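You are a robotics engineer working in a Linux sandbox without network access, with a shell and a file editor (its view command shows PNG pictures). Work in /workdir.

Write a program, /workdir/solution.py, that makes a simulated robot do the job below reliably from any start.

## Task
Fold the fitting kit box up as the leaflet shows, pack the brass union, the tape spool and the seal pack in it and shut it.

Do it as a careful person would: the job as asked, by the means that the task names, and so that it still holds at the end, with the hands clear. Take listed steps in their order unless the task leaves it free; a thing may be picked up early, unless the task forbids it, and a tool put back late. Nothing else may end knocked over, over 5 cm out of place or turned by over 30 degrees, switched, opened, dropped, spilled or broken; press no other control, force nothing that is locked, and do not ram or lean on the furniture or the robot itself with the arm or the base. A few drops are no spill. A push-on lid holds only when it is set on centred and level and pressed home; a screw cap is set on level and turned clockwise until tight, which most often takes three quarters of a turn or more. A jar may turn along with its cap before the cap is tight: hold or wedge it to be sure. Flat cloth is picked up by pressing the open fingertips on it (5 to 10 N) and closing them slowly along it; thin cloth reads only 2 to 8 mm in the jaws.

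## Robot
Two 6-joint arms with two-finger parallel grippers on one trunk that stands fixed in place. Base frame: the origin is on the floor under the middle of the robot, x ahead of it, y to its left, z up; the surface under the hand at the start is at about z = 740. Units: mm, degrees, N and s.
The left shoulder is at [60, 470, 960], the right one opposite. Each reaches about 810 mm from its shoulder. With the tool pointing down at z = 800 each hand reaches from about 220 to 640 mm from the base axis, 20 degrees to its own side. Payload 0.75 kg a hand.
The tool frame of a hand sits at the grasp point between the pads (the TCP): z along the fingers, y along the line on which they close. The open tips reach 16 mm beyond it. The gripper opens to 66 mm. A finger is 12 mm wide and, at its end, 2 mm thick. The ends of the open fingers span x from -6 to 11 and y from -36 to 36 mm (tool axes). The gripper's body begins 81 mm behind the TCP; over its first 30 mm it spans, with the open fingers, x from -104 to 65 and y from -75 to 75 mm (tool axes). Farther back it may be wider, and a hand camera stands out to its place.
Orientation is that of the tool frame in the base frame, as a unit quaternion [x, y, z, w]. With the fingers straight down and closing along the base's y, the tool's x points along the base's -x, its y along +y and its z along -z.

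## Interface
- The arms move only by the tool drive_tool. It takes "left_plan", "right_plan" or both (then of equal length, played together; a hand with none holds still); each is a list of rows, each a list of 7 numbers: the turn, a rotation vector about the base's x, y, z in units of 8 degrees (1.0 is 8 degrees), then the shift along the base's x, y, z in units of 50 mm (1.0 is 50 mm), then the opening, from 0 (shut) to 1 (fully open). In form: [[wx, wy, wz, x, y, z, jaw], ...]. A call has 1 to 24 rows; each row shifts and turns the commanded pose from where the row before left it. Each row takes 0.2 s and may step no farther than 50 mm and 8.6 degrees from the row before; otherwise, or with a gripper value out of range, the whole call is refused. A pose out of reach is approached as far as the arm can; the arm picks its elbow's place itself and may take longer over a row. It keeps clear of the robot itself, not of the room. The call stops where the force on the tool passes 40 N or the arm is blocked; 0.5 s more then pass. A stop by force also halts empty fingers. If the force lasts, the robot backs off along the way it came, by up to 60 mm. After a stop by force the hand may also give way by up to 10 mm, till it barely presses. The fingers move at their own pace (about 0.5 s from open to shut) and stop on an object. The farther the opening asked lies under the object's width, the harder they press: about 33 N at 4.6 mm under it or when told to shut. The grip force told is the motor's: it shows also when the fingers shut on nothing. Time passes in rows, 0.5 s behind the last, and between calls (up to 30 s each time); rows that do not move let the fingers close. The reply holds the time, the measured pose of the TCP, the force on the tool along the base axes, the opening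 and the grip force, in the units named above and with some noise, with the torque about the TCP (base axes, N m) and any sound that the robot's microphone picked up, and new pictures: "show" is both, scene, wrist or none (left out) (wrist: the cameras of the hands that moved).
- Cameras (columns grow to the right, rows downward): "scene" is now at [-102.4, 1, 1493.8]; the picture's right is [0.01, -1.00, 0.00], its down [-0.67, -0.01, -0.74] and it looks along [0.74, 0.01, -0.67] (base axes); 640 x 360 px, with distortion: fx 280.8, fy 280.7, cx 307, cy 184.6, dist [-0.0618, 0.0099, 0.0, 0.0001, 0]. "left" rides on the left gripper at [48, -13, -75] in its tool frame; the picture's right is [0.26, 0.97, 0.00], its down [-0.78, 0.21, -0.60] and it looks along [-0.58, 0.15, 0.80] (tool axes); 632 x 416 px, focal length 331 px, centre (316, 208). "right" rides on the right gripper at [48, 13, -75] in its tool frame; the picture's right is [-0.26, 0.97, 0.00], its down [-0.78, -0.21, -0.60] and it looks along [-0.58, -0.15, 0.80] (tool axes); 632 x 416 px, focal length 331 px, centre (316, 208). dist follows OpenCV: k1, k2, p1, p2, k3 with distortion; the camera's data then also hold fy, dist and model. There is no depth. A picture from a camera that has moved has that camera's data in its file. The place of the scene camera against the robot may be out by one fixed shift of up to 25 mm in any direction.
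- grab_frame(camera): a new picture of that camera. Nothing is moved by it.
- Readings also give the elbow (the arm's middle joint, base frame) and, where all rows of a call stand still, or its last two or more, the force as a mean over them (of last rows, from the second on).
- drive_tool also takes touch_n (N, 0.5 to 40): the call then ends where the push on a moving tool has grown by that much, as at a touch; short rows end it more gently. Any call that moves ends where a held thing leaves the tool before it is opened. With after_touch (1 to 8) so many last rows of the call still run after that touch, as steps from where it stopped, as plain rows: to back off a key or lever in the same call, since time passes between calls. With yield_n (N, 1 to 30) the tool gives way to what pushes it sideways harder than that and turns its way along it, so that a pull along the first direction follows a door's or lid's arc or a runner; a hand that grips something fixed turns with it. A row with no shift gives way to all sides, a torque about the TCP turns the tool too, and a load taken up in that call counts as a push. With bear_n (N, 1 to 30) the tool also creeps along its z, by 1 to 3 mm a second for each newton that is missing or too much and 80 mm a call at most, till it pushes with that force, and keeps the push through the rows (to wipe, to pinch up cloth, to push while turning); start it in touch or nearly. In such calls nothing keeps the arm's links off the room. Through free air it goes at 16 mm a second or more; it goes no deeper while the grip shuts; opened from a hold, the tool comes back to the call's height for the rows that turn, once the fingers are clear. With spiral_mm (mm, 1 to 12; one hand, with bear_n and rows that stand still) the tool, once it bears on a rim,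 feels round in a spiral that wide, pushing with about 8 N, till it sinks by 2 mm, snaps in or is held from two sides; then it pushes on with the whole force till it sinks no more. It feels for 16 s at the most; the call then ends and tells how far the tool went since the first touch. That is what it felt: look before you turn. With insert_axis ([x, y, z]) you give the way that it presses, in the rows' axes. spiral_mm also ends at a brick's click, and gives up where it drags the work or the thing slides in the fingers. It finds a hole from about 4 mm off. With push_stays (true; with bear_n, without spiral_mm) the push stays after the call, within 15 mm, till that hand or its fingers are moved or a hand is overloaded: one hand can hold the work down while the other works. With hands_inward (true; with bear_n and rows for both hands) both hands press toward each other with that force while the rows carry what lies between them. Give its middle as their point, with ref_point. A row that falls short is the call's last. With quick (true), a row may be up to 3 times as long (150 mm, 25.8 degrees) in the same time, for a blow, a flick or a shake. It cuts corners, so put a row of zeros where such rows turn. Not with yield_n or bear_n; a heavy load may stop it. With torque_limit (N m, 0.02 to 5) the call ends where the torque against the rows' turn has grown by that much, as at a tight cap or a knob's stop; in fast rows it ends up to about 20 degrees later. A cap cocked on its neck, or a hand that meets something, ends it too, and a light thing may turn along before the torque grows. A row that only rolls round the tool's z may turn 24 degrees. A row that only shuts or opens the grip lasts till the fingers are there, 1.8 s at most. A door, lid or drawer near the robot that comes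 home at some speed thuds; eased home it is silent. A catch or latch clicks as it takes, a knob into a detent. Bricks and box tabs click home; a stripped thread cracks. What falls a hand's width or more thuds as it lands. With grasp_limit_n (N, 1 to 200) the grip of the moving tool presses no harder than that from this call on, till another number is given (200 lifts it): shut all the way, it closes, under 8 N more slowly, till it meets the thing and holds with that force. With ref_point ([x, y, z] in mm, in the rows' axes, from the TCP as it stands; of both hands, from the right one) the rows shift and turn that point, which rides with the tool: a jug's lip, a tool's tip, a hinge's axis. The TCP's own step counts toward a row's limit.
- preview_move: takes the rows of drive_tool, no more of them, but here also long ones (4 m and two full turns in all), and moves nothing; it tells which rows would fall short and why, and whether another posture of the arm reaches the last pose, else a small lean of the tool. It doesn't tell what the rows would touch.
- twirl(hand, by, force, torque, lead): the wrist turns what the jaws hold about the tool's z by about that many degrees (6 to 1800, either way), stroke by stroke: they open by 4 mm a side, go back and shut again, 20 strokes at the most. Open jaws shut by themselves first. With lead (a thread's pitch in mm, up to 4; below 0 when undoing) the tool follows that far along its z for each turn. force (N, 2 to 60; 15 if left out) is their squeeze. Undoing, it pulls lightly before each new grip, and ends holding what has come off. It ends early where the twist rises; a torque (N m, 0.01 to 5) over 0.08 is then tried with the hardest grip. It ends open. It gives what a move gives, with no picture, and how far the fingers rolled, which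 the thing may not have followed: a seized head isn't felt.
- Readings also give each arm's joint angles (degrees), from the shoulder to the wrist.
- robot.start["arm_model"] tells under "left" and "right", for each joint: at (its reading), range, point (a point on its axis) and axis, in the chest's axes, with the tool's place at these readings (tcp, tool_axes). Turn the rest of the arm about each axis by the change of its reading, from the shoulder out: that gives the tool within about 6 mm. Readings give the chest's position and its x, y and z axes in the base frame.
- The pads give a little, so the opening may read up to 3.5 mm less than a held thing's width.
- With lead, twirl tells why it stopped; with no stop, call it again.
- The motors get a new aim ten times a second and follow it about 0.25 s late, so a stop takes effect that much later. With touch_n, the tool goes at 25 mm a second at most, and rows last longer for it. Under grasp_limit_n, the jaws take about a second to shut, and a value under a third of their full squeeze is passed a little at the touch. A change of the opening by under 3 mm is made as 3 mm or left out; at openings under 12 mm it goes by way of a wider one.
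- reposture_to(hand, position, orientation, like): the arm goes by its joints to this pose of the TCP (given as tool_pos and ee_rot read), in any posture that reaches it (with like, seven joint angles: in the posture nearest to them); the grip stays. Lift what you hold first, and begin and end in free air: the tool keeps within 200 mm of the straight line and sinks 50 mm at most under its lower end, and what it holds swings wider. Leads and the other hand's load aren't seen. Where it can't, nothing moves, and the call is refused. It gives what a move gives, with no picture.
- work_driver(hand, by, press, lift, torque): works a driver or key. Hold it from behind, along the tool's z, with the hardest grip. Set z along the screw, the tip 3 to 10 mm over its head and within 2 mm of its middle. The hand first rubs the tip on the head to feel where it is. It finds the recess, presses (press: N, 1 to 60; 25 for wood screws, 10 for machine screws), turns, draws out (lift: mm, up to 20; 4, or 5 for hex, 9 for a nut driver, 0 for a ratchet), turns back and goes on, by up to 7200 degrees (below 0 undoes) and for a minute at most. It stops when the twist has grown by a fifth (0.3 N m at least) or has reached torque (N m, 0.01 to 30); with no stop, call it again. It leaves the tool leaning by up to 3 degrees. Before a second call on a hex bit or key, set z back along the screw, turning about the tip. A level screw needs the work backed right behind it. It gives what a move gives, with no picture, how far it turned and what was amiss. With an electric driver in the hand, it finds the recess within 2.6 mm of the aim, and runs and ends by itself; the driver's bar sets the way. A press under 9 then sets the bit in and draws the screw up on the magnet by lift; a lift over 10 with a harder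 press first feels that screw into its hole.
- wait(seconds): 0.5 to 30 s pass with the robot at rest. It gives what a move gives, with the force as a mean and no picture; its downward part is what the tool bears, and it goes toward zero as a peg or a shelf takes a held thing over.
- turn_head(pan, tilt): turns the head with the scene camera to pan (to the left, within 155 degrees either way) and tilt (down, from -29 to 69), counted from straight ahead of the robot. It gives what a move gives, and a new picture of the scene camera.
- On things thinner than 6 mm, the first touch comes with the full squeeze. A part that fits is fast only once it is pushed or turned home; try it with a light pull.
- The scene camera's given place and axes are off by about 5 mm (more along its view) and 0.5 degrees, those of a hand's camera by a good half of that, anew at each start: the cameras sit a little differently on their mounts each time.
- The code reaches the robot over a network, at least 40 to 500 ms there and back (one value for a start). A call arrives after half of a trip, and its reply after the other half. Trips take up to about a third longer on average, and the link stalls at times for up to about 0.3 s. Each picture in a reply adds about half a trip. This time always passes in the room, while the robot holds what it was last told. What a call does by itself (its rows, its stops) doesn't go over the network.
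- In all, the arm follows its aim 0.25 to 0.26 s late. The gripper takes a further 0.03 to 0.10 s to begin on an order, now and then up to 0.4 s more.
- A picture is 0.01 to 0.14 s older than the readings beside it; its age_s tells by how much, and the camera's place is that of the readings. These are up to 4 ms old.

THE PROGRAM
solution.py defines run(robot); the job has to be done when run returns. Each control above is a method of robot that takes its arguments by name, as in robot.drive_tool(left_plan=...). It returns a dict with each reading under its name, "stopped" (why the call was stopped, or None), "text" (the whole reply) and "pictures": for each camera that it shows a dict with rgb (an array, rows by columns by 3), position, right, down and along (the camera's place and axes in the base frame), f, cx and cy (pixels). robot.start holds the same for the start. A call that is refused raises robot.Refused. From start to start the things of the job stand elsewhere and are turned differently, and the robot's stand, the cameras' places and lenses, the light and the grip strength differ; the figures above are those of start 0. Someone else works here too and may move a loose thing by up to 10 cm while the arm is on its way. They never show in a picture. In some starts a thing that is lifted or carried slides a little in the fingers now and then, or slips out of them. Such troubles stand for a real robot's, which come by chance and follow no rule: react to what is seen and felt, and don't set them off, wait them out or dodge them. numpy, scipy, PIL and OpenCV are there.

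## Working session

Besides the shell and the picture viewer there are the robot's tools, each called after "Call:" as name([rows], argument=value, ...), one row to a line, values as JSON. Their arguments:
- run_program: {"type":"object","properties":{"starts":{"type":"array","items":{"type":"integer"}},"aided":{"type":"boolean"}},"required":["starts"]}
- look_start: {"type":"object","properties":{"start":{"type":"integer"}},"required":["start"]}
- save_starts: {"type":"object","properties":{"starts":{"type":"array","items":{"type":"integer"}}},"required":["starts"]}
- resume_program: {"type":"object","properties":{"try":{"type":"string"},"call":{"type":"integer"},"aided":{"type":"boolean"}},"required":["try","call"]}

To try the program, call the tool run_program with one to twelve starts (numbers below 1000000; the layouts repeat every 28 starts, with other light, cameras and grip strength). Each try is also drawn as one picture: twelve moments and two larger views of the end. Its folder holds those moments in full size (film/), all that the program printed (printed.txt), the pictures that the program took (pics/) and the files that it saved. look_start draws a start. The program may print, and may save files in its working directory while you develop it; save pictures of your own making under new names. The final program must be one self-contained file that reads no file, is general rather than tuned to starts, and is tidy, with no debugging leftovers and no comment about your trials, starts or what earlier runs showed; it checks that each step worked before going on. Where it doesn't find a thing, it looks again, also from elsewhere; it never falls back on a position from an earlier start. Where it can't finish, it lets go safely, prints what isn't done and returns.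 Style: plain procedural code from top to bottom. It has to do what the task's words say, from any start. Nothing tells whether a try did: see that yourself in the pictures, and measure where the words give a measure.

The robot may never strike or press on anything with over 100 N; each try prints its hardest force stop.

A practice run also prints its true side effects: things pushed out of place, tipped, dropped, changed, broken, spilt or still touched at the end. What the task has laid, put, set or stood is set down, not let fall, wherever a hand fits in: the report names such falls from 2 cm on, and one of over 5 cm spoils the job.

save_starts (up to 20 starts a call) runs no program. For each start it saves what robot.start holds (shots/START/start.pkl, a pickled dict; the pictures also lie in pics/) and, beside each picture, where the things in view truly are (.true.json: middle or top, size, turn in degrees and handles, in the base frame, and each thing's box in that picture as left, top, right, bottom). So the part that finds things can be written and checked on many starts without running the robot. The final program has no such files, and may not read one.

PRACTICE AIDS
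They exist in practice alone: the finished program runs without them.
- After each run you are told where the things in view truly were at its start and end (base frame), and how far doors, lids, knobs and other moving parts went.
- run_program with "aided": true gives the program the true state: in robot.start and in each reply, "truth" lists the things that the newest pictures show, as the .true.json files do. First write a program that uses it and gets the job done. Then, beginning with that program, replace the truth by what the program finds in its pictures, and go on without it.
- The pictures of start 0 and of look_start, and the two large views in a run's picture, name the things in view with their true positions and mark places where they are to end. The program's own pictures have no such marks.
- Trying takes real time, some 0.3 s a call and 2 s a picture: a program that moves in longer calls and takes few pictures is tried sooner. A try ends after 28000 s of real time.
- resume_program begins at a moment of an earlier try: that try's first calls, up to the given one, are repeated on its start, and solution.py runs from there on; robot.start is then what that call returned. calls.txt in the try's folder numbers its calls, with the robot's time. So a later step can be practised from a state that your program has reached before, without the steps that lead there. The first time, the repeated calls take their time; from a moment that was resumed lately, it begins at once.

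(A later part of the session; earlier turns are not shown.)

```bash
cd /workdir; ls; wc -l src/*.py solution.py; cat src/a_arm.py src/b_move.py
```

```text
dev
pics
runs
shots
solution.py
src
src_055
start0
tmp
   130 src/a_arm.py
   229 src/b_move.py
   284 src/c_see.py
   142 src/d_find.py
   137 src/e_parts.py
   463 src/f_fold.py
   135 src/g_shut.py
    90 src/h_run.py
  1715 solution.py
  3325 total
"""Fold the fitting kit box, pack the three parts in it and shut it.

Lengths are in mm, angles in degrees, forces in N.  The box frame has its origin on the table
under the middle of the floor, y toward the lid and z up.  The left hand works at the front
wall and the right hand at the lid; if the blank lies the other way round, all readings and
commands are mirrored.
"""
import contextlib
import re

import cv2
import numpy as np
from scipy.ndimage import map_coordinates
from scipy.spatial.transform import Rotation

X, Y, Z = np.eye(3)
TABLE = 740.0
SIDE = {'left': 1, 'right': -1}
OTHER = {'left': 'right', 'right': 'left'}

LINK = {}   # the robot, its last reply, the clicks heard, the head's pose and whether all is mirrored
ARM = {}    # for each hand: readings, present aim and rows not yet sent
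FRAME = {}  # the frame on the table in which moves are given
EST = {}    # estimate of the box and of the errors of arms and cameras, with its covariance


# ---------------------------------------------------------------- geometry of the arms

UPPER_ARM, ELBOW_KINK, FOREARM, HAND = np.hypot(300, 60), np.degrees(np.arctan2(60, 300)), 300.0, 199.7
JOINT_RANGE = np.array([[-173, 173], [-102, 68], [4, 176], [-173, 173], [-103, 124], [-173, 173]])
JOINT_FRICTION = np.array([.17, .68, .45, .12, .15, .28])  # lag behind the command, degrees
JOINT_SAG = np.array([0, .15, .16, .75, .3, 0])            # degrees for each N m of weight
JOINT_STIFFNESS = np.array([78, 220, 230, 52, 88, 20.0])   # N m for each radian


def cos_sin(angle):
    return np.cos(np.radians(angle)), np.sin(np.radians(angle))


def rx(angle):
    c, s = cos_sin(angle)
    return np.array([[1, 0, 0], [0, c, -s], [0, s, c]])


def ry(angle):
    c, s = cos_sin(angle)
    return np.array([[c, 0, s], [0, 1, 0], [-s, 0, c]])


def rz(angle):
    c, s = cos_sin(angle)
    return np.array([[c, -s, 0], [s, c, 0], [0, 0, 1]])


def turn_by(vector):
    return Rotation.from_rotvec(vector, degrees=True).as_matrix()


def turn_between(start, end):
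    return Rotation.from_matrix(end @ start.T).as_rotvec(degrees=True)


def wrap(angle):
    return (angle + 180) % 360 - 180


def heading(vector):
    return np.degrees(np.arctan2(vector[1], vector[0]))


def tool(azimuth, tilt, roll):
    """Tool axes with the fingers tilted from straight down toward the azimuth."""
    return rz(azimuth) @ ry(-tilt) @ np.diag([-1.0, 1, -1]) @ rz(roll)


def shoulder(hand):
    return np.array([60, 470 * SIDE[hand], 960.0])


def chain(hand, q):
    """Place and axes of the tool, and a point on each joint's axis with its direction."""
    s = SIDE[hand]
    base = rz(-s * q[0])
    upper = base @ ry(q[1])
    fore = upper @ ry(q[2])
    rolled = fore @ rz(-s * q[3])
    axes = rolled @ ry(q[4]) @ rz(-s * q[5])
    elbow = shoulder(hand) + upper @ [60, 0, 300]
    wrist = elbow + fore[:, 2] * FOREARM
    points = np.array([shoulder(hand)] * 2 + [elbow] * 2 + [wrist] * 2)
    directions = np.array([-s * Z, base[:, 1], base[:, 1], -s * fore[:, 2], rolled[:, 1], -s * axes[:, 2]])
    return wrist + axes[:, 2] * HAND, axes, points, directions


def tool_pose(hand, q):
    return chain(hand, q)[:2]


def joints_for(hand, place, axes, near=None):
    """Joint angles for a tool pose, or None where the arm is too short."""
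    s = SIDE[hand]
    wrist = place - axes[:, 2] * HAND - shoulder(hand)
    span = np.linalg.norm(wrist)
    if not 20 < span < UPPER_ARM + FOREARM - .01:
        return None
    lift = np.degrees(np.arctan2(np.hypot(*wrist[:2]), wrist[2])
                      - np.arccos((UPPER_ARM ** 2 + span ** 2 - FOREARM ** 2) / (2 * UPPER_ARM * span))) - ELBOW_KINK
    bend = 180 + ELBOW_KINK - np.degrees(np.arccos((UPPER_ARM ** 2 + FOREARM ** 2 - span ** 2) / (2 * UPPER_ARM * FOREARM)))
    rest = (rz(heading(wrist)) @ ry(lift + bend)).T @ axes
    twist, roll = -s * heading(rest[:, 2]), -s * heading([-rest[2, 0], rest[2, 1]])
    pitch = np.degrees(np.arccos(np.clip(rest[2, 2], -1, 1)))
    plain = np.array([-s * heading(wrist), lift, bend, twist, pitch, roll])
    flipped = np.r_[plain[:3], wrap(twist + 180), -pitch, wrap(roll + 180)]
    return plain if near is None else min(plain, flipped, key=lambda q: abs(q - near).sum())


def joint_torques(hand, q, point, force):
    """Torques in N m of a force at a point of the tool."""
    _, _, points, directions = chain(hand, q)
    return (np.cross(point - points, force) * directions).sum(1) / 1000


def unloaded(hand, q):
    """The joint command under which the arm's own weight leaves it at q."""
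    _, axes, points, _ = chain(hand, q)
    weight = np.zeros(6)
    for kg, centre, joints in ((.8, .32 * points[1] + .68 * points[2], 2), (.75, .45 * points[2] + .55 * points[4], 3),
                               (.85, points[4] + axes @ [-8, 0, 85], 6)):
        weight[:joints] += joint_torques(hand, q, centre, -9.81 * kg * Z)[:joints]
    return q - JOINT_SAG * weight


# ---------------------------------------------------------------- moving

PAD_END = (3.5, 0, 16)  # between the ends of the fingers, in tool axes; y counts for the full opening


def real_name(camera):
    return OTHER.get(camera, camera) if LINK['mirror'][1, 1] < 0 else camera


def read(reply):
    mirror = LINK['mirror']
    LINK['reply'] = reply
    LINK['clicks'] += ''.join(re.findall(r'heard:.*', reply.get('text', ''))).count('click')
    for hand in SIDE:
        name = real_name(hand)
        coarse = np.delete(reply[name + '_joint angles'], 2)
        axes = mirror @ Rotation.from_quat(reply[name + '_ee_rot']).as_matrix() @ mirror
        q = joints_for(hand, mirror @ reply[name + '_tool_pos'], axes, coarse)
        ARM[hand].update(read=coarse if q is None else q, width=reply[name + '_grip_width'])


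def note_stop():
    """After a stop the robot's command is where the hands are."""
    for hand, arm in ARM.items():
        arm.update(sent=tool_pose(hand, unloaded(hand, arm['read'])), checks=0)


def check_command(hand):
    """At rest in free air, the hand's miss tells where the robot's command really is."""
    arm = ARM[hand]
    (place, axes), (aimed_place, aimed_axes) = tool_pose(hand, arm['read']), tool_pose(hand, arm['aim'])
    share = max(1 / (arm['checks'] + 1.3), .25)
    arm.update(checks=arm['checks'] + 1, sent=(arm['sent'][0] + share * (place - aimed_place).clip(-12, 12),
                                               turn_by(share * turn_between(aimed_axes, axes).clip(-4, 4)) @ arm['sent'][1]))


def forget_aims():
    for arm in ARM.values():
        arm.update(aim=arm['read'], jaw=min(arm['width'] / 66, 1), force=np.zeros(3), slack=np.zeros(6), rows=[])


def connect(robot, reply, mirrored):
    LINK.update(robot=robot, clicks=0, mirror=np.diag([1.0, -1 if mirrored else 1, 1]))
    for hand in SIDE:
        ARM[hand] = dict(grip=1.0, tip=np.array(PAD_END, float))
    read(reply)
    note_stop()
    forget_aims()
    work_at(0, 0, 0)


def work_at(x, y, yaw):
    FRAME.update(origin=np.array([x, y, TABLE]), axes=rz(yaw))


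def true_pose(hand, q, state):
    """Where the tool is at these readings, given the errors of the arm's joints and stand."""
    place, axes = tool_pose(hand, q + state[JOINTS[hand]])
    shift, lean = state[STAND[hand]][:3], turn_by(state[STAND[hand]][3:])
    return shoulder(hand) + shift + lean @ (place - shoulder(hand)), lean @ axes


def tip_pose(hand, which='read'):
    """Place of the hand's working tip and its tool axes in the frame, as read or as aimed."""
    arm = ARM[hand]
    place, axes = true_pose(hand, arm[which], EST['state'])
    place = place + axes @ (arm['tip'] * [1, arm['jaw'], 1])
    return FRAME['axes'].T @ (place - FRAME['origin']), FRAME['axes'].T @ axes


def tip_at(hand, which='read'):
    return tip_pose(hand, which)[0]


def solve(hand, place, axes, tip=PAD_END, near=None, spare=0):
    """Joint readings that put the tip at a pose in the frame, or None.  The roll may fall short by spare degrees."""
    state = EST['state']
    shift, lean = state[STAND[hand]][:3], turn_by(state[STAND[hand]][3:])
    place = FRAME['origin'] + FRAME['axes'] @ (place - axes @ tip) - shift - shoulder(hand)
    q = joints_for(hand, shoulder(hand) + lean.T @ place, lean.T @ FRAME['axes'] @ axes, near)
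    if q is None:
        return None
    q = q - state[JOINTS[hand]]
    if near is not None:
        q[5] = near[5] + wrap(q[5] - near[5])
    within = q.clip(*JOINT_RANGE.T)
    return within if (abs(q - within) <= [0, 0, 0, 0, 0, spare]).all() else None


def from_base(x, y, height):
    return FRAME['axes'].T @ ([x, y, TABLE + height] - FRAME['origin'])


def reach_for(hand, place, axes, jaw, near=None):
    """As solve, but a pose that is just out of reach is approached as far as the arm can."""
    inward = (from_base(*shoulder(hand)) - place) * [1, 1, 0]
    for short in range(13):
        q = solve(hand, place + short * inward / np.linalg.norm(inward), axes, ARM[hand]['tip'] * [1, jaw, 1], near, 9)
        if q is not None and (near is None or abs(q - near).max() < 60):
            return q
    raise RuntimeError(f'the {real_name(hand)} hand cannot reach its work')


def add_row(hand, q, jaw, force, grip=None):
    """Queue the command under which the soft arm comes to q and pushes with the force."""
    arm = ARM[hand]
    arm['slack'] = np.clip(arm['slack'] + 4 * (q - arm['aim']), -JOINT_FRICTION, JOINT_FRICTION)
    place, axes = tool_pose(hand, q)
    load = joint_torques(hand, q, place + axes @ (arm['tip'] * [1, jaw, 1]), force)
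    arm.update(aim=q, jaw=jaw, force=force)
    arm['rows'].append((*tool_pose(hand, unloaded(hand, q) + arm['slack'] + np.degrees(load / JOINT_STIFFNESS)),
                        jaw if grip is None else grip))


def line(hand, place=None, axes=None, jaw=None, force=None, tip=None, mm=30, deg=6, rows=1, grip=None):
    """Queue a straight move of the tip, at most mm and deg a row; what is left out stays."""
    arm = ARM[hand]
    if tip is not None:
        arm['tip'] = np.array(tip, float)
    (place0, axes0), jaw0, force0 = tip_pose(hand, 'aim'), arm['jaw'], arm['force']
    shift = np.zeros(3) if place is None else place - place0
    turn = np.zeros(3) if axes is None else turn_between(axes0, axes)
    jaw = jaw0 if jaw is None else jaw
    force = force0 if force is None else FRAME['axes'] @ force
    count = int(np.ceil(max(np.linalg.norm(shift) / mm, np.linalg.norm(turn) / deg, rows)))
    for t in np.arange(1, count + 1) / count:
        opening = jaw0 + (jaw - jaw0) * t
        q = reach_for(hand, place0 + shift * t, turn_by(turn * t) @ axes0, opening, arm['aim'])
        add_row(hand, q, opening, force0 + (force - force0) * t, grip)
    arm['free'] = False


def swing(hand, place, axes, jaw, tip=PAD_END):
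    """Queue a move through free air, joint by joint."""
    arm = ARM[hand]
    arm['tip'] = np.array(tip, float)
    start, end = arm['aim'], reach_for(hand, np.array(place, float), axes, jaw)
    poses = [tool_pose(hand, q) for q in np.linspace(start, end, 11)]
    count = 1 + int(max(max(np.linalg.norm(b[0] - a[0]) / 4, np.linalg.norm(turn_between(a[1], b[1])) / .8)
                        for a, b in zip(poses, poses[1:])))
    for q in np.linspace(start, end, count + 1)[1:]:
        add_row(hand, q, jaw, np.zeros(3))
    arm['free'] = True


def next_plans(aims, first):
    """The plans of one call from the first aim on, and the number of the aim behind each row."""
    mirror = LINK['mirror']
    plans, numbers = {hand: [] for hand in aims}, []
    for number in range(first, max(map(len, aims.values()))):
        steps = {hand: (turn_between(ARM[hand]['sent'][1], aim[number][1]), aim[number][0] - ARM[hand]['sent'][0])
                 for hand, aim in aims.items()}
        parts = 1 + int(max(max(np.linalg.norm(turn) / 8.5, np.linalg.norm(shift) / 49.5) for turn, shift in steps.values()))
        if numbers and len(numbers) + parts > 24:
            break
        for hand, (turn, shift) in steps.items():
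            row = np.r_[mirror[1, 1] * mirror @ turn / 8 / parts, mirror @ shift / 50 / parts, aims[hand][number][2]]
            plans[hand] += [row.tolist()] * parts
            ARM[hand].update(sent=aims[hand][number][:2], grip=aims[hand][number][2])
        numbers += [number] * parts
    return {real_name(hand) + '_plan': plan for hand, plan in plans.items()}, numbers


def go(settle=0, **options):
    """Play the queued rows of both hands together, and then some rows that stand still."""
    count = max(len(arm['rows']) for arm in ARM.values()) + settle
    moving = [hand for hand in SIDE if ARM[hand]['rows']]
    aims = {}
    for hand, arm in ARM.items():
        rows = arm['rows'] or [(*arm['sent'], arm['grip'])]
        aims[hand], arm['rows'] = rows + rows[-1:] * (count - len(rows)), []
    done = 0
    while done < count:
        plans, numbers = next_plans({hand: aims[hand] for hand in moving}, done)
        read(LINK['robot'].drive_tool(**plans, **options))
        done, stop = numbers[-1] + 1, LINK['reply']['stopped']
        if stop:
            note_stop()
            if 'left the tool' not in stop:
                raise RuntimeError(stop)
            # Card that slips on in the jaws ends the call and lets both hands go slack: take up the rows again.
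            row = re.search(r'row (\d+)', stop)
            done = min(numbers[min(int(row[1]), len(numbers)) - 1] + 1 if row else done, count - 1)
            moving = list(SIDE)
    for hand in moving:
        if ARM[hand].pop('free', False):
            check_command(hand)


def wait(seconds):
    read(LINK['robot'].wait(seconds=seconds))


def rise(hand, height):
    """Queue an end to all pushing and a move up to the height, toward the shoulder as far as the reach asks."""
    line(hand, force=0 * Z, rows=2)
    place, axes = tip_pose(hand, 'aim')
    place[2] = max(place[2], height)
    inward = (from_base(*shoulder(hand)) - place) * [1, 1, 0]
    tip = ARM[hand]['tip'] * [1, ARM[hand]['jaw'], 1]
    share = next((t for t in np.arange(0, .3, .01) if solve(hand, place + t * inward, axes, tip, spare=9) is not None), 0)
    line(hand, place + share * inward, mm=25)


def withdraw(*hands, height=120):
    """Lift hands off their work and take them to its sides."""
    for hand in hands:
        rise(hand, height)
    go()
    for hand in hands:
        (place, axes), goal = tip_pose(hand, 'aim'), from_base(370, 280 * SIDE[hand], max(height, 160))
        foot = from_base(*shoulder(hand))
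        swing(hand, goal, rz(heading(goal - foot) - heading(place - foot)) @ axes, 1)
    go()


def park(*hands):
    """Take hands out of the scene camera's view."""
    for hand in hands:
        rise(hand, 160)
        swing(hand, from_base(300, 500 * SIDE[hand], 260), FRAME['axes'].T @ tool(0, 0, 0), 1)
    go()


def lowest_tip(axes, toward=0 * Z):
    """The lowest corner of the shut fingertips, or of the open finger that lies toward a direction."""
    return 8.5 if axes[2, 0] < 0 else -1.5, 33 * np.sign(axes[:, 1] @ toward), 16
```

```bash
cd /workdir; cat src/c_see.py src/d_find.py
```

```text
# ---------------------------------------------------------------- the box as panels on hinges

def whole(half):
    return half + [(-x, y) for x, y in half[::-1]]


def make_panels():
    """For each panel: its parent, a point on its hinge, the way it lies from there, its outline when flat.

    m is 1 on the side near the robot and -1 on the far one; e is -1 at the front wall and 1 at the back wall.
    """
    panels = {
        'floor': (None, None, None, whole([(81.5, -81.5), (81.5, 81.5)])),
        'front': ('floor', (0, -81.5), -Y, whole([(83, -132.5), (83, -81.5)])),
        'top': ('front', (0, -132.5), -Y, whole([(78.7, -139.3), (79, -132.5)])),
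        'inner': ('top', (0, -139.3), -Y, whole([(27.3, -188.4), (29.3, -191.4), (60.4, -191.4), (62.4, -188.4),
                                                 (75.8, -188.4), (78.7, -139.3)])),
        'back': ('floor', (0, 81.5), Y, whole([(81.6, 81.5), (81.6, 132.5)])),
        'lid': ('back', (0, 132.5), Y, whole([(77.8, 132.5), (77.8, 285.5)])),
        'flap': ('lid', (0, 285.5), Y, whole([(72.4, 285.5), (60.6, 329)]))}
    for m in (1, -1):
        panels['side', m] = ('floor', (m * 81.5, 0), m * X,
                             [(m * x, y) for x, y in ((81.5, -78.8), (132.5, -78.8), (132.5, 78.8), (81.5, 78.8))])
        panels['wing', m] = ('lid', (m * 77, 0), m * X,
                             [(m * x, y) for x, y in ((77, 139), (87.3, 141.2), (99.4, 151.3), (110.6, 167.6),
                                                      (120.1, 186.3), (120.1, 262.7), (77, 279.8))])
        for e, end in ((-1, 138.1), (1, 136.6)):
            panels['ear', m, e] = (('side', m), (0, e * 78.1), e * Y,
                                   [(m * x, e * y) for x, y in ((85, 78.1), (130.7, 78.1), (130.7, end - 20.2),
                                                                (120.6, end), (85, end))])
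    return panels


def make_rim():
    """Points along the edges of the panels: panel's number, place, outward direction."""
    rim = []
    for number, (_, _, _, outline) in enumerate(PANELS.values()):
        corners = np.c_[outline, np.full(len(outline), 1.5)]
        sense = np.sign(cv2.contourArea(np.float32(outline), True))
        for a, b in zip(corners, np.roll(corners, -1, 0)):
            length = np.linalg.norm(b - a)
            rim += [(number, a + (b - a) * t, sense * np.cross(b - a, Z) / length)
                    for t in np.linspace(0, 1, int(length / 6) + 2)[1:-1]]
    return [np.array(column) for column in zip(*rim)]


PANELS = make_panels()
RIM_PANEL, RIM_POINT, RIM_OUT = make_rim()

# The state holds the box's x, y and yaw, its hinge angles, and the errors of joints, stands and cameras.
POSE = slice(0, 3)
HINGE = {name: 2 + number for number, name in enumerate(PANELS) if number}
JOINTS = {'left': slice(17, 23), 'right': slice(23, 29)}
STAND = {'left': slice(29, 35), 'right': slice(35, 41)}  # shift and turn, as for the cameras' mounts
MOUNT = {'left': slice(41, 47), 'right': slice(47, 53), 'scene': slice(53, 59)}
JITTER = slice(59, 66)  # errors of a single picture: shift, turn, and how far its blur widens the card


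def start_estimate():
    spread = np.r_[50, 50, 20, [.3] * 14, [.5, .5, .5, 1.8, 1.8, 4] * 2, [5, 3, 1, .3, .3, .1] * 2,
                   [3, 3, 3, .4, .4, .4] * 2, 12, 12, 12, .5, .5, .5, [1] * 7]
    EST.update(state=np.zeros(len(spread)), cover=np.diag(spread ** 2))


def assume(where, value, spread):
    """Start afresh for some entries of the state."""
    index = np.atleast_1d(np.arange(len(EST['state']))[where])
    EST['state'][index] = value
    EST['cover'][index] = 0
    EST['cover'][:, index] = 0
    EST['cover'][index, index] = np.square(spread)


def angle(name):
    return EST['state'][HINGE[name]]


def panel_frames(state):
    """Turns and shifts that take each panel from the flat blank to where it is."""
    frames = {'floor': (rz(state[2]), np.array([state[0], state[1], TABLE]))}
    for name, index in HINGE.items():
        parent, point, out, _ = PANELS[name]
        turn = rx(out[1] * state[index]) if out[1] else ry(-out[0] * state[index])
        axes, origin = frames[parent]
        point = np.array([*point, 1.5])
        frames[name] = (axes @ turn, origin + axes @ (point - turn @ point))
    return [np.array(column) for column in zip(*frames.values())]


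# ---------------------------------------------------------------- pictures

def make_grid(x, y, half_x, half_y, mm):
    """Points on the table round x and y; rows run along x."""
    return np.dstack(np.meshgrid(x + np.arange(-half_x, half_x + .1, mm), y + np.arange(-half_y, half_y + .1, mm),
                                 TABLE, indexing='ij'))


GRID_MM = 3
GRID = make_grid(460, 0, 339, 660, GRID_MM)
# An open finger in tool axes: a hull round it, and its straight edges (from, to, outward, number of points).
FINGER = np.array([(x, y, 19) for x in (-5, 12) for y in (30, 38)] + [(x, y, -52) for x in (-28, 30) for y in (33, 66)])
FINGER_EDGES = (((-1.45, 33, 16), (-14.74, 36.36, -24), -X, 12), ((-1.45, 33, 16), (8.56, 33, 16), Z, 5),
                ((8.56, 34.29, 16), (16.84, 50.77, -24), X + Y, 12))


def given_camera(picture):
    mirror = LINK['mirror']
    return mirror @ picture['position'], mirror @ np.array([picture['right'], picture['down'], picture['along']]).T


def note_mounts(start):
    """Where the hand cameras sit on their tools."""
    mirror = LINK['mirror']
    for hand in SIDE:
        name = real_name(hand)
        axes = mirror @ Rotation.from_quat(start[name + '_ee_rot']).as_matrix() @ mirror
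        eye, view = given_camera(start['pictures'][name])
        ARM[hand]['mount'] = (axes.T @ (eye - mirror @ start[name + '_tool_pos']), axes.T @ view)


def camera_pose(shot, state):
    camera, jitter = shot['camera'], state[JITTER]
    fault = state[MOUNT[camera]]
    eye, view = shot['eye'] + fault[:3], shot['view'] @ turn_by(fault[3:])
    if camera in SIDE:
        place, axes = true_pose(camera, shot['joints'], state)
        eye, view = place + axes @ eye, axes @ view
    return eye + jitter[:3], turn_by(jitter[3:6]) @ view


def project(shot, eye, view, points):
    seen = (points - eye) @ view
    flat = np.clip(seen[..., :2] / np.maximum(seen[..., 2:], 5), -2, 2)
    square = (flat ** 2).sum(-1, keepdims=True)
    return flat * (1 + shot['dist'][0] * square + shot['dist'][1] * square ** 2) * shot['f'] + shot['centre']


def sample(image, pixels, outside=0):
    return map_coordinates(image, [pixels[..., 1], pixels[..., 0]], order=1, cval=outside)


def top_view(shot, image, grid=GRID):
    """An image of the shot laid out on the grid."""
    pixels = project(shot, *camera_pose(shot, EST['state']), grid).astype(np.float32)
    return cv2.remap(image, pixels[..., 0], pixels[..., 1], cv2.INTER_LINEAR)


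def develop(camera, picture):
    """A picture with its camera, its colours as shares of the table's, and where it shows card."""
    eye, view = given_camera(picture)
    shot = dict(camera=camera, eye=eye, view=view, f=picture['f'], dist=picture.get('dist', (0, 0)),
                centre=np.array([picture['cx'], picture['cy']]) - .5)
    rgb = cv2.GaussianBlur(picture['rgb'].astype(np.float32), (0, 0), .7)
    clear = np.ones(rgb.shape[:2], np.float32)
    if camera in SIDE:
        shot['eye'], shot['view'] = ARM[camera]['mount']
        axes = view @ shot['view'].T
        shot['joints'] = joints_for(camera, eye - axes @ shot['eye'], axes, ARM[camera]['read'])
        for side in (1, -1):
            corners = project(shot, shot['eye'], shot['view'], FINGER * [1, side, 1])
            cv2.fillConvexPoly(clear, cv2.convexHull(corners.astype(np.int32)), 0)
    colours = top_view(shot, rgb * clear[..., None])[(GRID[..., 0] > 310) & (GRID[..., 0] < 700)]
    colours = colours[(colours.min(1) > 50) & (colours[:, 0] < 1.17 * colours[:, 2])]
    shot['rgb'] = rgb = rgb / (np.median(colours, 0) if len(colours) > 100 else 128)
    warm, light = rgb[..., 0] - rgb[..., 2], rgb.mean(2)
    card = np.where(warm > np.maximum(.17 * light, .12), 1, np.where(light < .5, 0, -1))
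    area = (shot['f'] / np.linalg.norm(eye - [*EST['state'][:2], TABLE])) ** 2  # pixels for each square mm at the box
    shot.update(warm=warm, light=light, clear=clear, card=clear * np.float32(card), area=area)
    return shot


def shoot(camera):
    name = real_name(camera)
    return develop(camera, LINK['robot'].grab_frame(camera=name)['pictures'][name])


def draw_box(shot, state):
    """The pixels that the box covers."""
    eye, view = camera_pose(shot, state)
    mask = np.zeros(shot['card'].shape, np.float32)
    for (_, _, _, outline), axes, origin in zip(PANELS.values(), *panel_frames(state)):
        corners = np.array([(x, y, z) for x, y in outline for z in (0, 3)]) @ axes.T + origin
        hull = cv2.convexHull((16 * project(shot, eye, view, corners)).astype(np.int32))
        cv2.fillConvexPoly(mask, hull, 1, shift=4)
    return mask


def edge_normals(pixels, along, out):
    normals = (along - pixels)[:, ::-1] * [1, -1]
    return normals * (np.sign(((out - pixels) * normals).sum(1)) / (np.linalg.norm(normals, axis=1) + 1e-9))[:, None]


def rim_pixels(shot, state, panel, points):
    turns, shifts = panel_frames(state)
    return project(shot, *camera_pose(shot, state), np.einsum('nij,nj->ni', turns[panel], points) + shifts[panel])


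def card_edges(shot, state):
    """The box's outline in the shot: its pixels for any state, their normals, and how well an edge there shows."""
    turns, shifts = panel_frames(state)
    turns, shifts = turns[RIM_PANEL], shifts[RIM_PANEL]
    to_eye = camera_pose(shot, state)[0] - shifts - np.einsum('nij,nj->ni', turns, RIM_POINT)
    distance = np.linalg.norm(to_eye, axis=1)
    facing = (to_eye * turns[:, :, 2]).sum(1) / distance
    points = RIM_POINT + 1.5 * np.sign(facing)[:, None] * Z
    pixels, along, out = (rim_pixels(shot, state, RIM_PANEL, points + d) for d in (0, np.cross(RIM_OUT, Z), RIM_OUT))
    normals = edge_normals(pixels, along, out)
    thickness = 3 * shot['f'] / distance[:, None] + 1.5
    chosen = ((abs(facing) > .15) & (sample(draw_box(shot, state), pixels + normals * thickness, 1) < .1)
              & (sample(shot['clear'], pixels) > .9))

    def contrast(profile, half):
        inside, beyond = profile('card', -half - 1), profile('card', half + thickness[chosen])
        drop = profile('warm', -half) - profile('warm', half)
        return drop * (inside > .5) * (beyond < -.5), (inside != 0) & (beyond != 0)

    return lambda guess: rim_pixels(shot, guess, RIM_PANEL[chosen], points[chosen]), normals[chosen], contrast


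def finger_edges(shot, state):
    """The same for the open fingers in their own camera's shot."""
    points, along, out = (np.array([np.multiply(v, [1, side, 1]) for side in (1, -1) for v in column]) for column in zip(
        *[(point, np.subtract(end, start), outward) for start, end, outward, count in FINGER_EDGES
          for point in np.linspace(start, end, count + 2)[1:-1]]))

    def pixels(guess, shift=0):
        fault = guess[MOUNT[shot['camera']]]
        return project(shot, shot['eye'] + fault[:3], shot['view'] @ turn_by(fault[3:]), points + shift)

    def contrast(profile, half):
        inside = profile('light', -half - 1)
        return (profile('light', half) - profile('light', -half)) * (inside > 0) * (inside < .7), inside > 0

    return pixels, edge_normals(pixels(state), pixels(state, along / 20), pixels(state, out)), contrast


def fit(shot, edges=card_edges):
    """Fit the estimate to edges in the shot.  Returns the share of them that agrees; a poor fit is not kept."""
    assume(JITTER, 0, [.5] * 3 + [.1 if shot['camera'] in SIDE else .03] * 3 + [.4])
    prior, cover = EST['state'], EST['cover']
    state, knowledge, steps = prior.copy(), np.linalg.inv(cover), np.linspace(-1, 1, 41)
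    for narrowing in (1, .8, .55, .35, .2, .1, .05, 0, 0):
        pixels, normals, contrast = edges(shot, state)
        if len(normals) < 30:
            return 0
        expected = pixels(state)
        slopes = np.array([((pixels(state + step) - expected) * normals).sum(1) + step[-1]
                           for step in .01 * np.eye(len(state))]).T / .01
        reach = np.clip(2.5 * narrowing * np.sqrt(((slopes @ cover) * slopes).sum(1)), 2.5, 60)
        offsets = reach[:, None] * steps

        def profile(image, shift):
            return sample(shot[image], expected[:, None] + normals[:, None] * (offsets + state[-1] + shift)[..., None])

        strength, in_view = contrast(profile, np.maximum(reach / 20, .8)[:, None])
        strength = strength * (1 - .4 * steps ** 2)
        miss, found = offsets[np.arange(len(offsets)), strength.argmax(1)], strength.max(1) > .07
        tolerance, change = np.maximum(reach / 4, .6), np.zeros(len(state))
        for _ in range(4):
            weight = .3 * found / (tolerance ** 2 + (miss - slopes @ change) ** 2)
            gained = knowledge + slopes.T @ (slopes * weight[:, None])
            change = np.linalg.solve(gained, slopes.T @ (weight * miss) + knowledge @ (prior - state))
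        state = state + change
    in_view = in_view[:, len(steps) // 2]
    share = (found & (abs(miss) < 1.2) & in_view).sum() / max(in_view.sum(), 30)
    if share > .5:
        state[JITTER] = 0
        EST.update(state=state, cover=np.linalg.inv(gained))
    return share


def search_box(shot, yaws):
    """Find the box anywhere on the table, as it is folded now, by matching its shape."""
    evidence, best = top_view(shot, shot['card']), (-np.inf,)
    for yaw in yaws:
        state = np.r_[420, 0, yaw, EST['state'][3:]]
        shape = top_view(shot, draw_box(shot, state))
        left, top, width, height = cv2.boundingRect(np.uint8(shape > .5))
        scores = cv2.matchTemplate(np.pad(evidence, 50), shape[top:top + height, left:left + width], cv2.TM_CCORR)
        _, score, _, (column, row) = cv2.minMaxLoc(scores)
        best = max(best, (score, 420 + GRID_MM * (row - 50 - top), GRID_MM * (column - 50 - left), yaw))
    assume(POSE, best[1:], [12, 12, 3])


# ---------------------------------------------------------------- finding the box and the parts

# For each part: height of its pattern, half its length, its width between the jaws, the least score of a match.
PARTS = {'brass union': (9, 19, 38, .45), 'tape spool': (18, 26, 52, .42), 'seal pack': (22, 37, 42, .6)}
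BENCH = GRID[:, abs(GRID[0, :, 1]) < 600]
HEAD_POSES = ((0, 52), (20, 45), (-20, 45), (0, 62))


def colour_maps(shot):
    light = shot['light']
    tint = shot['warm'] / np.maximum(light, .45)
    card = cv2.dilate(draw_box(shot, EST['state']), np.ones((5, 5)))  # card in the shade looks nearly like brass
    maps = dict(brass=(tint - .7 - .22 * card) / .25, blue=(-tint - .12) / .3, white=(light - 1.06) / .2 * (abs(tint) < .25))
    return {colour: np.float32(image.clip(0, 1) * shot['clear']) for colour, image in maps.items()}


def part_pattern(name, yaw, mm):
    """Where the part shows which colour from above, and the field in which it shows nothing else of these colours."""
    reach = int((PARTS[name][1] + 10) / mm) * mm
    x, y = np.moveaxis(make_grid(0, 0, reach, reach, mm)[..., :2] @ rz(yaw)[:2, :2], 2, 0)
    radius, label = np.hypot(x, y), (abs(x) < 31) & (abs(y) < 21)
    if name == 'brass union':
        return dict(brass=radius < 19), radius < 29
    if name == 'tape spool':
        ring = (radius > 13.5) & (radius < 22.5)
        return dict(blue=(radius < 30) & ~ring, white=ring), radius < 36
    return dict(blue=label & (y > 5), white=label & (y <= 5)), (abs(x) < 39) & (abs(y) < 29)


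def match_part(shot, name, grid):
    """The best match of the part on the grid: its score from 0 to 1, x, y and yaw."""
    mm = grid[1, 0, 0] - grid[0, 0, 0]
    views = {colour: top_view(shot, image, grid + PARTS[name][0] * Z) for colour, image in colour_maps(shot).items()}
    best = (0, 0, 0, 0)
    for yaw in np.arange(0, 360, 3 * mm) if name == 'seal pack' else [0]:
        (pattern, surround), scores = part_pattern(name, yaw, mm), 1
        for colour, field in pattern.items():
            energy = cv2.filter2D(views[colour] ** 2 + .01, -1, np.float32(surround))
            scores = scores * (cv2.filter2D(views[colour], -1, np.float32(field)) / np.sqrt(energy * field.sum())).clip(0)
        _, score, _, (column, row) = cv2.minMaxLoc(scores)
        best = max(best, (score ** (1 / len(pattern)), *grid[row, column, :2], yaw))
    return best


def turn_head(pan, tilt):
    read(LINK['robot'].turn_head(pan=pan * LINK['mirror'][1, 1], tilt=tilt))


def find_blank():
    for pose in HEAD_POSES:
        turn_head(*pose)
        shot = shoot('scene')
        search_box(shot, range(0, 360, 4))
        if fit(shot) > .5:
            LINK['head'] = pose
            return
    raise RuntimeError('the box is not in sight')


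def find_part(name):
    """The part's x, y and yaw, as the scene camera shows them."""
    score, *found = match_part(shoot('scene'), name, BENCH)
    for pose in HEAD_POSES:
        if score > PARTS[name][3]:
            break
        park(*SIDE)
        turn_head(*pose)
        score, *found = match_part(shoot('scene'), name, BENCH)
        turn_head(*LINK['head'])
    if score <= PARTS[name][3]:
        raise RuntimeError(f'the {name} is not in sight')
    return np.array(found)


def other_parts(name):
    """Where the scene camera shows the other parts."""
    shot = shoot('scene')
    matches = {other: match_part(shot, other, BENCH) for other in PARTS if other != name}
    return [np.array(match[1:3]) for other, match in matches.items() if match[0] > PARTS[other][3]]


def spot_in_hand(hand):
    """The pixel at which the hand's camera sees the coloured part between the fingers."""
    shot = shoot(hand)
    maps = colour_maps(shot)
    column, row = project(shot, shot['eye'], shot['view'], np.array([0, 0, 10.0]))
    rows, columns = np.indices(shot['clear'].shape)
    weight = (maps['brass'] + maps['blue']) * (np.hypot(columns - column, rows - row) < 140)
    return np.array([(weight * columns).sum(), (weight * rows).sum()]) / (weight.sum() + 1)


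def expect(name, value, spread=4):
    assume(HINGE[name], value, spread)


def scan_hinge(shots, name):
    """Set a hinge to the angle at which the box best covers the card in the shots."""
    state, scores = EST['state'].copy(), {}
    for value in angle(name) + np.arange(-130, 131, 5):
        if -4 < value < 100:
            state[HINGE[name]] = value
            covered = sum((draw_box(shot, state) * shot['card']).sum() / shot['area'] for shot in shots)
            scores[value] = covered - 3 * abs(value - angle(name))
    expect(name, max(scores, key=scores.get), 5)


def look(*cameras, moved=4, hinges=()):
    """Bring the estimate of the box up to date and lay the working frame on it.  Returns how far it had moved."""
    before = EST['state'][POSE].copy()
    EST['cover'][POSE, POSE] += np.diag([moved, moved, moved / 2]) ** 2
    shots = [shoot(camera) for camera in cameras]
    for name in hinges:
        scan_hinge(shots, name)
    if max([fit(shot) for shot in shots]) <= .5:
        shot = shoot('scene')
        if fit(shot) <= .5:
            search_box(shot, before[2] + np.arange(-44, 45, 4))
            if fit(shot) <= .5:
                raise RuntimeError('the box is not in sight, or not in the shape it should have')
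    work_at(*EST['state'][POSE])
    return np.linalg.norm((EST['state'][POSE] - before) * [1, 1, 2])


def calibrate(hand):
    """Learn the errors of an arm and its camera from several views of the blank."""
    s = SIDE[hand]
    x, y = EST['state'][:2]
    target = np.array([min(x, 410), max(s * y + 60, 110) * s, 0])
    work_at(0, 0, 0)
    for number, (tilt, roll) in enumerate(((0, 0), (5, -100), (30, 90), (25, 165))):
        axes = tool(-70 * s, tilt, roll * s)
        place = target - 190 * axes @ ARM[hand]['mount'][1][:, 2]
        if solve(hand, place, axes) is not None:
            swing(hand, place, axes, 1)
            go(2)
            shot = shoot(hand)
            if number == 0:
                fit(shot, finger_edges)
            fit(shot)
    park(hand)
```

```bash
cd /workdir; cat src/e_parts.py src/g_shut.py src/h_run.py
```

```text
# ---------------------------------------------------------------- handling the parts

HOME = np.array([385.0, 5, 184])  # where both hands reach all of the box


def on_box(place):
    """A place's x and y in the box frame."""
    return (place[..., :2] - EST['state'][:2]) @ rz(EST['state'][2])[:2, :2]


def in_tray(place):
    return angle('front') > 45 and (abs(on_box(place)) < 80).all()


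def hand_for(place):
    return 'left' if place[1] > 0 or in_tray(place) else 'right'


def lean_for(hand, place):
    """The direction away from the shoulder, and how far the tool has to lean that way to reach the table there."""
    way = place[:2] - shoulder(hand)[:2]
    return heading(way), np.degrees(np.arcsin(np.clip((np.linalg.norm(way) - 572) / (HAND + 16), 0, .85)))


def grasp_pose(name, found):
    """Place, tool axes and opening for a part.  In the tray the jaws close along the nearest wall."""
    outward, lean = lean_for(hand_for(found), found)
    inside = in_tray(found)
    if name == 'seal pack':
        yaw = found[2]
    else:
        yaw = EST['state'][2] + 90 * abs(on_box(found)).argmax() if inside else outward
    axes = tool(outward, lean, (outward - yaw + 90) % 180 - 90)
    beyond = 8 * np.tan(np.radians(lean)) * rz(outward) @ X
    return np.r_[found[:2], 5 + 3 * inside + 25 * abs(axes[2, 1])] + beyond, axes, min((PARTS[name][2] + 12) / 66, 1) if inside else 1


def holds(hand):
    return ARM[hand]['grip'] == 0 and ARM[hand]['width'] > 12


def pick(name, found):
    """Look at the part from close by, grip it and lift it a little.  Returns the grip's height over the part's foot."""
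    hand = hand_for(found)
    work_at(0, 0, 0)
    for _ in range(3):
        place, axes, _ = grasp_pose(name, found)
        swing(hand, place - 70 * axes[:, 2], axes, 1)
        go(3)
        score, *seen = match_part(shoot(hand), name, make_grid(*found[:2], 130, 130, 1))
        if score < PARTS[name][3] or hand_for(np.array(seen)) != hand:
            raise RuntimeError(f'the {name} is not where it was seen')
        stayed, found = np.linalg.norm(seen[:2] - found[:2]) < 15, np.array(seen)
        if stayed:
            break
    place, axes, jaw = grasp_pose(name, found)
    line(hand, place - (55 if in_tray(found) else 35) * axes[:, 2], axes, jaw, mm=15)
    go(1)
    lag = (tip_at(hand, 'aim') - tip_at(hand)) * [1, 1, .5]
    line(hand, place + lag, mm=10)
    go(1)
    line(hand, jaw=0, rows=5)
    go(2, grasp_limit_n=20)
    height, spot = tip_at(hand)[2] - 3 * in_tray(found), spot_in_hand(hand)
    rise(hand, place[2] + 18)
    go(1)
    if not holds(hand) or np.linalg.norm(spot_in_hand(hand) - spot) > 14:
        raise RuntimeError(f'the {name} is not firmly in the hand')
    return height


def put_down(hand, place):
    """Lower the part till it stands, and let go of it."""
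    line(hand, place + 12 * Z, mm=14)
    line(hand, place, force=-3 * Z, mm=4)
    go(2)
    if not holds(hand):
        raise RuntimeError('the part has slipped out of the hand')
    line(hand, jaw=min((ARM[hand]['width'] + 10) / 66, 1), force=0 * Z)
    go(3, grasp_limit_n=200)
    rise(hand, 75)


def let_go():
    """Stop pushing, set down and release what the hands hold, and take them away as they came."""
    forget_aims()
    for hand, arm in ARM.items():
        line(hand, rows=2, grip=arm['grip'])
    go(1)
    for hand, arm in ARM.items():
        while holds(hand) and tip_at(hand)[2] < tip_at(hand, 'aim')[2] + 5:
            line(hand, tip_at(hand, 'aim') - 8 * Z, grip=0)
            go()
        if arm['width'] > 1:
            line(hand, jaw=min((arm['width'] + 14) / 66, 1))
            go(2, grasp_limit_n=200)
    for hand in SIDE:
        place, axes = tip_pose(hand, 'aim')
        if place[2] < 200:
            line(hand, place - 60 * axes[:, 2], mm=15)
        rise(hand, 230 if hand == 'right' and angle('back') > 15 else 120)
    go()
    park(*SIDE)


def first_pose():
    """Where the blank lies for its near side wall: far enough out that there is table in front of that wall."""
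    return np.r_[np.clip(EST['state'][0], HOME[0], 455), HOME[1:]]


def room_to_work():
    """For each point of the grid, its distance from where the blank and the hands will pass."""
    taken = (abs(GRID[..., 0] - HOME[0]) < 50) & (abs(GRID[..., 1] + 20) < 370)
    for pose in np.r_[np.linspace(EST['state'][POSE], first_pose(), 8), [HOME]]:
        local = (GRID[..., :2] - pose[:2]) @ rz(pose[2])[:2, :2]
        taken |= (abs(local - [0, 69]) < [133, 260]).all(2)
    return GRID_MM * cv2.distanceTransform(np.uint8(~taken), cv2.DIST_L2, 5)


def move_aside(name):
    """Move the part if it is in the way or hard to reach.  Returns whether it could be left where it was."""
    found, room = find_part(name), room_to_work()
    hand, distance = hand_for(found), np.linalg.norm(GRID[..., :2] - found[:2], axis=2)
    if room.flat[distance.argmin()] > PARTS[name][1] + 12 and lean_for(hand, found)[1] < 5:
        return True
    free = (room > 65) & (GRID[..., 0] > 350) & (GRID[..., 0] < 540) & (abs(GRID[..., 1] - 390 * SIDE[hand]) < 130)
    for other in other_parts(name):
        free &= np.linalg.norm(GRID[..., :2] - other, axis=2) > 100
    goal = GRID.reshape(-1, 3)[np.where(free, distance, np.inf).argmin()] - TABLE * Z
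    height = pick(name, found)
    rise(hand, height + 35)
    line(hand, goal + (height + 35) * Z, mm=20)
    put_down(hand, goal + height * Z)
    park(hand)
    return False


# ---------------------------------------------------------------- packing and shutting

SLOTS = ((30, -28), (-32, -28), (30, 36), (-32, 36))  # clear of the wings and the flap


def lies_well(name, found):
    """Whether the part lies in the box with room for the wings and the flap round it."""
    x, y = on_box(found)
    reach = np.full(2, PARTS[name][1]) if name != 'seal pack' else abs(rz(found[2] - EST['state'][2])[:2, :2]) @ [31, 21]
    return abs(x) + reach[0] < 71 and y - reach[1] > -64 and y + reach[1] < 80


def pack(name, set_down):
    """Set the part down in a free place in the box, unless it is seen to lie there.  Returns whether it was."""
    look('scene')
    found = find_part(name)
    if name in set_down and lies_well(name, found):
        return True
    hand = hand_for(found)
    if lean_for(hand, found)[1] > 10 and not in_tray(found):
        move_aside(name)
        return False
    others = [on_box(other) for other in other_parts(name)]
    near = from_base(*shoulder(hand))[:2]
    slot = max(SLOTS, key=lambda slot: min([52] + [np.linalg.norm(slot - other) for other in others])
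               - np.linalg.norm(slot - near) / 100)
    height = pick(name, found)
    look('scene')
    axes, over = tool(90 * SIDE[hand], 0, 0), height + (75 if hand == 'left' else 200)
    rise(hand, over)
    if not in_tray(found):
        line(hand, np.r_[slot[0], -150 if hand == 'left' else 220, over], axes)
    for _ in range(2):
        line(hand, np.r_[slot, height + 75], axes)
        go(2)
        if look('scene') < 10:
            break
    put_down(hand, np.r_[slot, height + 3] + (tip_at(hand, 'aim') - tip_at(hand)) * [1, 1, 0])
    set_down.add(name)
    rise(hand, 100 if hand == 'left' else 200)
    park(hand)
    return False


def behind_lid(tilt):
    return tool(-90, tilt, 90)


def on_lid(back, bend, reach):
    """A point on the outside of the lid, and the direction in which to push there."""
    along, inward = lid_axes(back + bend)
    return BACK_HINGE + 51 * lid_axes(back)[0] + reach * along - 1.5 * inward, inward


def straddle(bend, force, brace):
    """One finger of the right hand pushes the lid down, the other one keeps the back wall upright."""
    place, inward = on_lid(90, bend, 57)
    line('right', place, behind_lid(np.degrees(np.arccos((83 - place[1]) / 66))), force=force * inward - brace * Y,
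         mm=99, deg=99)


def is_shut():
    look('scene', moved=8)
    look('scene', moved=2, hinges=['lid', 'back', 'flap'])
    return angle('back') + angle('lid') > 170 and angle('flap') > 40


def shut_lid():
    brace = tool(90, 50, 180)
    if angle('lid') > 30:
        return is_shut()
    if not is_at(HOME, 25, 8):
        hold_tray()
        release_tray()
    hover({'left': ((0, -120, 110), brace, 1), 'right': ((0, 350, 220), behind_lid(60), 0)})
    slope, flap = lid_slope(), angle('flap')
    line('left', np.array([0, -100, 44]))
    line('left', np.array([0, -85, 42]), force=.5 * Y, mm=5)
    line('right', on_lid(slope - 14, 0, 134)[0] + 60 * Y, behind_lid(78), tip=(3.5, -33 * np.sign(behind_lid(0)[1, 1]), 16))
    line('right', on_lid(slope - 8, 0, 134)[0])
    go()
    for back in np.linspace(slope, 90, 7):
        place, inward = on_lid(back, 0, np.interp(back, [slope, 90], [134, 100]))
        line('right', place, force=1.5 * inward, mm=20)
    line('left', force=1.5 * Y, rows=6)
    go()
    for bend in range(5, 63, 3):
        reach = np.interp(bend, [0, 30], [100, 57])
        (place, inward), force = on_lid(90, bend, reach), np.interp(bend, [0, 16, 40], [150, 260, 200]) / reach
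        line('right', place, behind_lid(np.interp(bend, [0, 30, 45, 62], [78, 45, 37, 31])),
             jaw=np.interp(bend, [14, 45], [0, 1]), force=force * inward, mm=99, deg=99)
        line('left', force=-force * inward[1] * Y)
        if bend in (17, 29, 38, 47, 62):
            go(1)

    def on_flap(bend, flap, off=0):
        along, inward = lid_axes(90 + bend + flap)
        crease = on_lid(90, bend, 153)[0] + 1.5 * lid_axes(90 + bend)[1]
        return crease + 26 * along - inward * (1.5 + off + 5 * abs(brace[:, 0] @ inward)), inward

    line('left', np.array([0, -125, 60]), force=0 * Y)
    line('left', np.array([0, -120, 125]))
    line('left', on_flap(62, flap, 10)[0])
    straddle(62, 3, 0)
    go(1)
    for t in np.linspace(0, 1, 11):
        (place, inward), force = on_flap(62 + 6 * t, flap + (108 - flap) * t), min(2.5 * t, 1) * 6
        line('left', place, force=force * inward, mm=99)
        straddle(62 + 6 * t, 3 * (1 - t), force * inward[1])
    go(1)
    for t in np.linspace(0, 1, 6)[1:]:
        place, inward = on_flap(68 + 11 * t, 108 - 8 * t)
        line('left', place, force=6 * inward - Z, mm=99)
        straddle(68 + 11 * t, 3 * t, 6 * inward[1])
    go(1)
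    for bend in (76, 79, 82):
        straddle(bend, 8, 5)
    go(1)
    line('left', force=0 * Y, rows=2)
    straddle(82, 8, 0)
    line('left', np.array([0, -110, 75]))
    line('left', np.array([0, -170, 130]))
    go(1)
    for name in ('back', 'lid', 'flap'):
        expect(name, 90)
    for bend in (85, 88, 90):
        straddle(bend, 7, 0)
    go(2)
    wait(4)
    straddle(90, 0, 0)
    line('right', tip_at('right', 'aim') + [0, 20, 20])
    withdraw(*SIDE)
    return is_shut()


# ---------------------------------------------------------------- the job

def until_done(step, *arguments, tries=4):
    """Repeat a step till it says that it has worked.  After a mishap, let go and see what shape the box is in."""
    trouble = 'it did not come out right'
    for _ in range(tries):
        try:
            if step(*arguments):
                return
        except RuntimeError as error:
            trouble = str(error)
            let_go()
            look('scene', moved=15, hinges=[name for name in arguments[:1] if name in HINGE])
    raise RuntimeError(trouble)


def get_ready(robot):
    reply = robot.start
    for mirrored in (False, True):
        start_estimate()
        connect(robot, reply, mirrored)
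        note_mounts(robot.start)
        park(*SIDE)
        find_blank()
        reply = LINK['reply']
        if abs(EST['state'][2] - 180) <= 90:
            break
    for hand in SIDE:
        calibrate(hand)
    look('scene')


def clear_the_way():
    for name in PARTS:
        until_done(move_aside, name, tries=6)
    look('scene')


def fold_sides():
    until_done(fold_side, ('side', 1), first_pose())
    until_done(fold_side, ('side', -1), HOME.copy())


def fold_ears():
    for e in (-1, 1):
        for m in (1, -1):
            until_done(fold_ear, ('ear', m, e))


def fold_front_wall():
    LINK['clicks'] = 0
    until_done(fold_front)


def fold_lid():
    until_done(raise_back)
    for m in (1, -1):
        until_done(fold_wing, ('wing', m))
        until_done(crease_wing, ('wing', m))
    until_done(fold_flap)
    release_tray()


def pack_parts():
    set_down = set()
    for name in PARTS:
        until_done(pack, name, set_down, tries=7)


def shut_box():
    until_done(shut_lid, tries=2)


def run(robot):
    stages = [('clearing room for the blank', clear_the_way), ('folding the sides up', fold_sides),
              ('folding the ears in', fold_ears), ('folding and locking the front wall', fold_front_wall),
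              ('folding the back wall, the wings and the flap', fold_lid), ('packing the parts', pack_parts),
              ('shutting the lid', shut_box)]
    try:
        get_ready(robot)
        while stages:
            stages[0][1]()
            stages.pop(0)
        print('The box is folded, packed and shut.')
    except (RuntimeError, robot.Refused) as error:
        print(f'Stopped, because {error}.  Not done: {"; ".join(what for what, _ in stages)}.')
        with contextlib.suppress(RuntimeError, robot.Refused):
            let_go()
```

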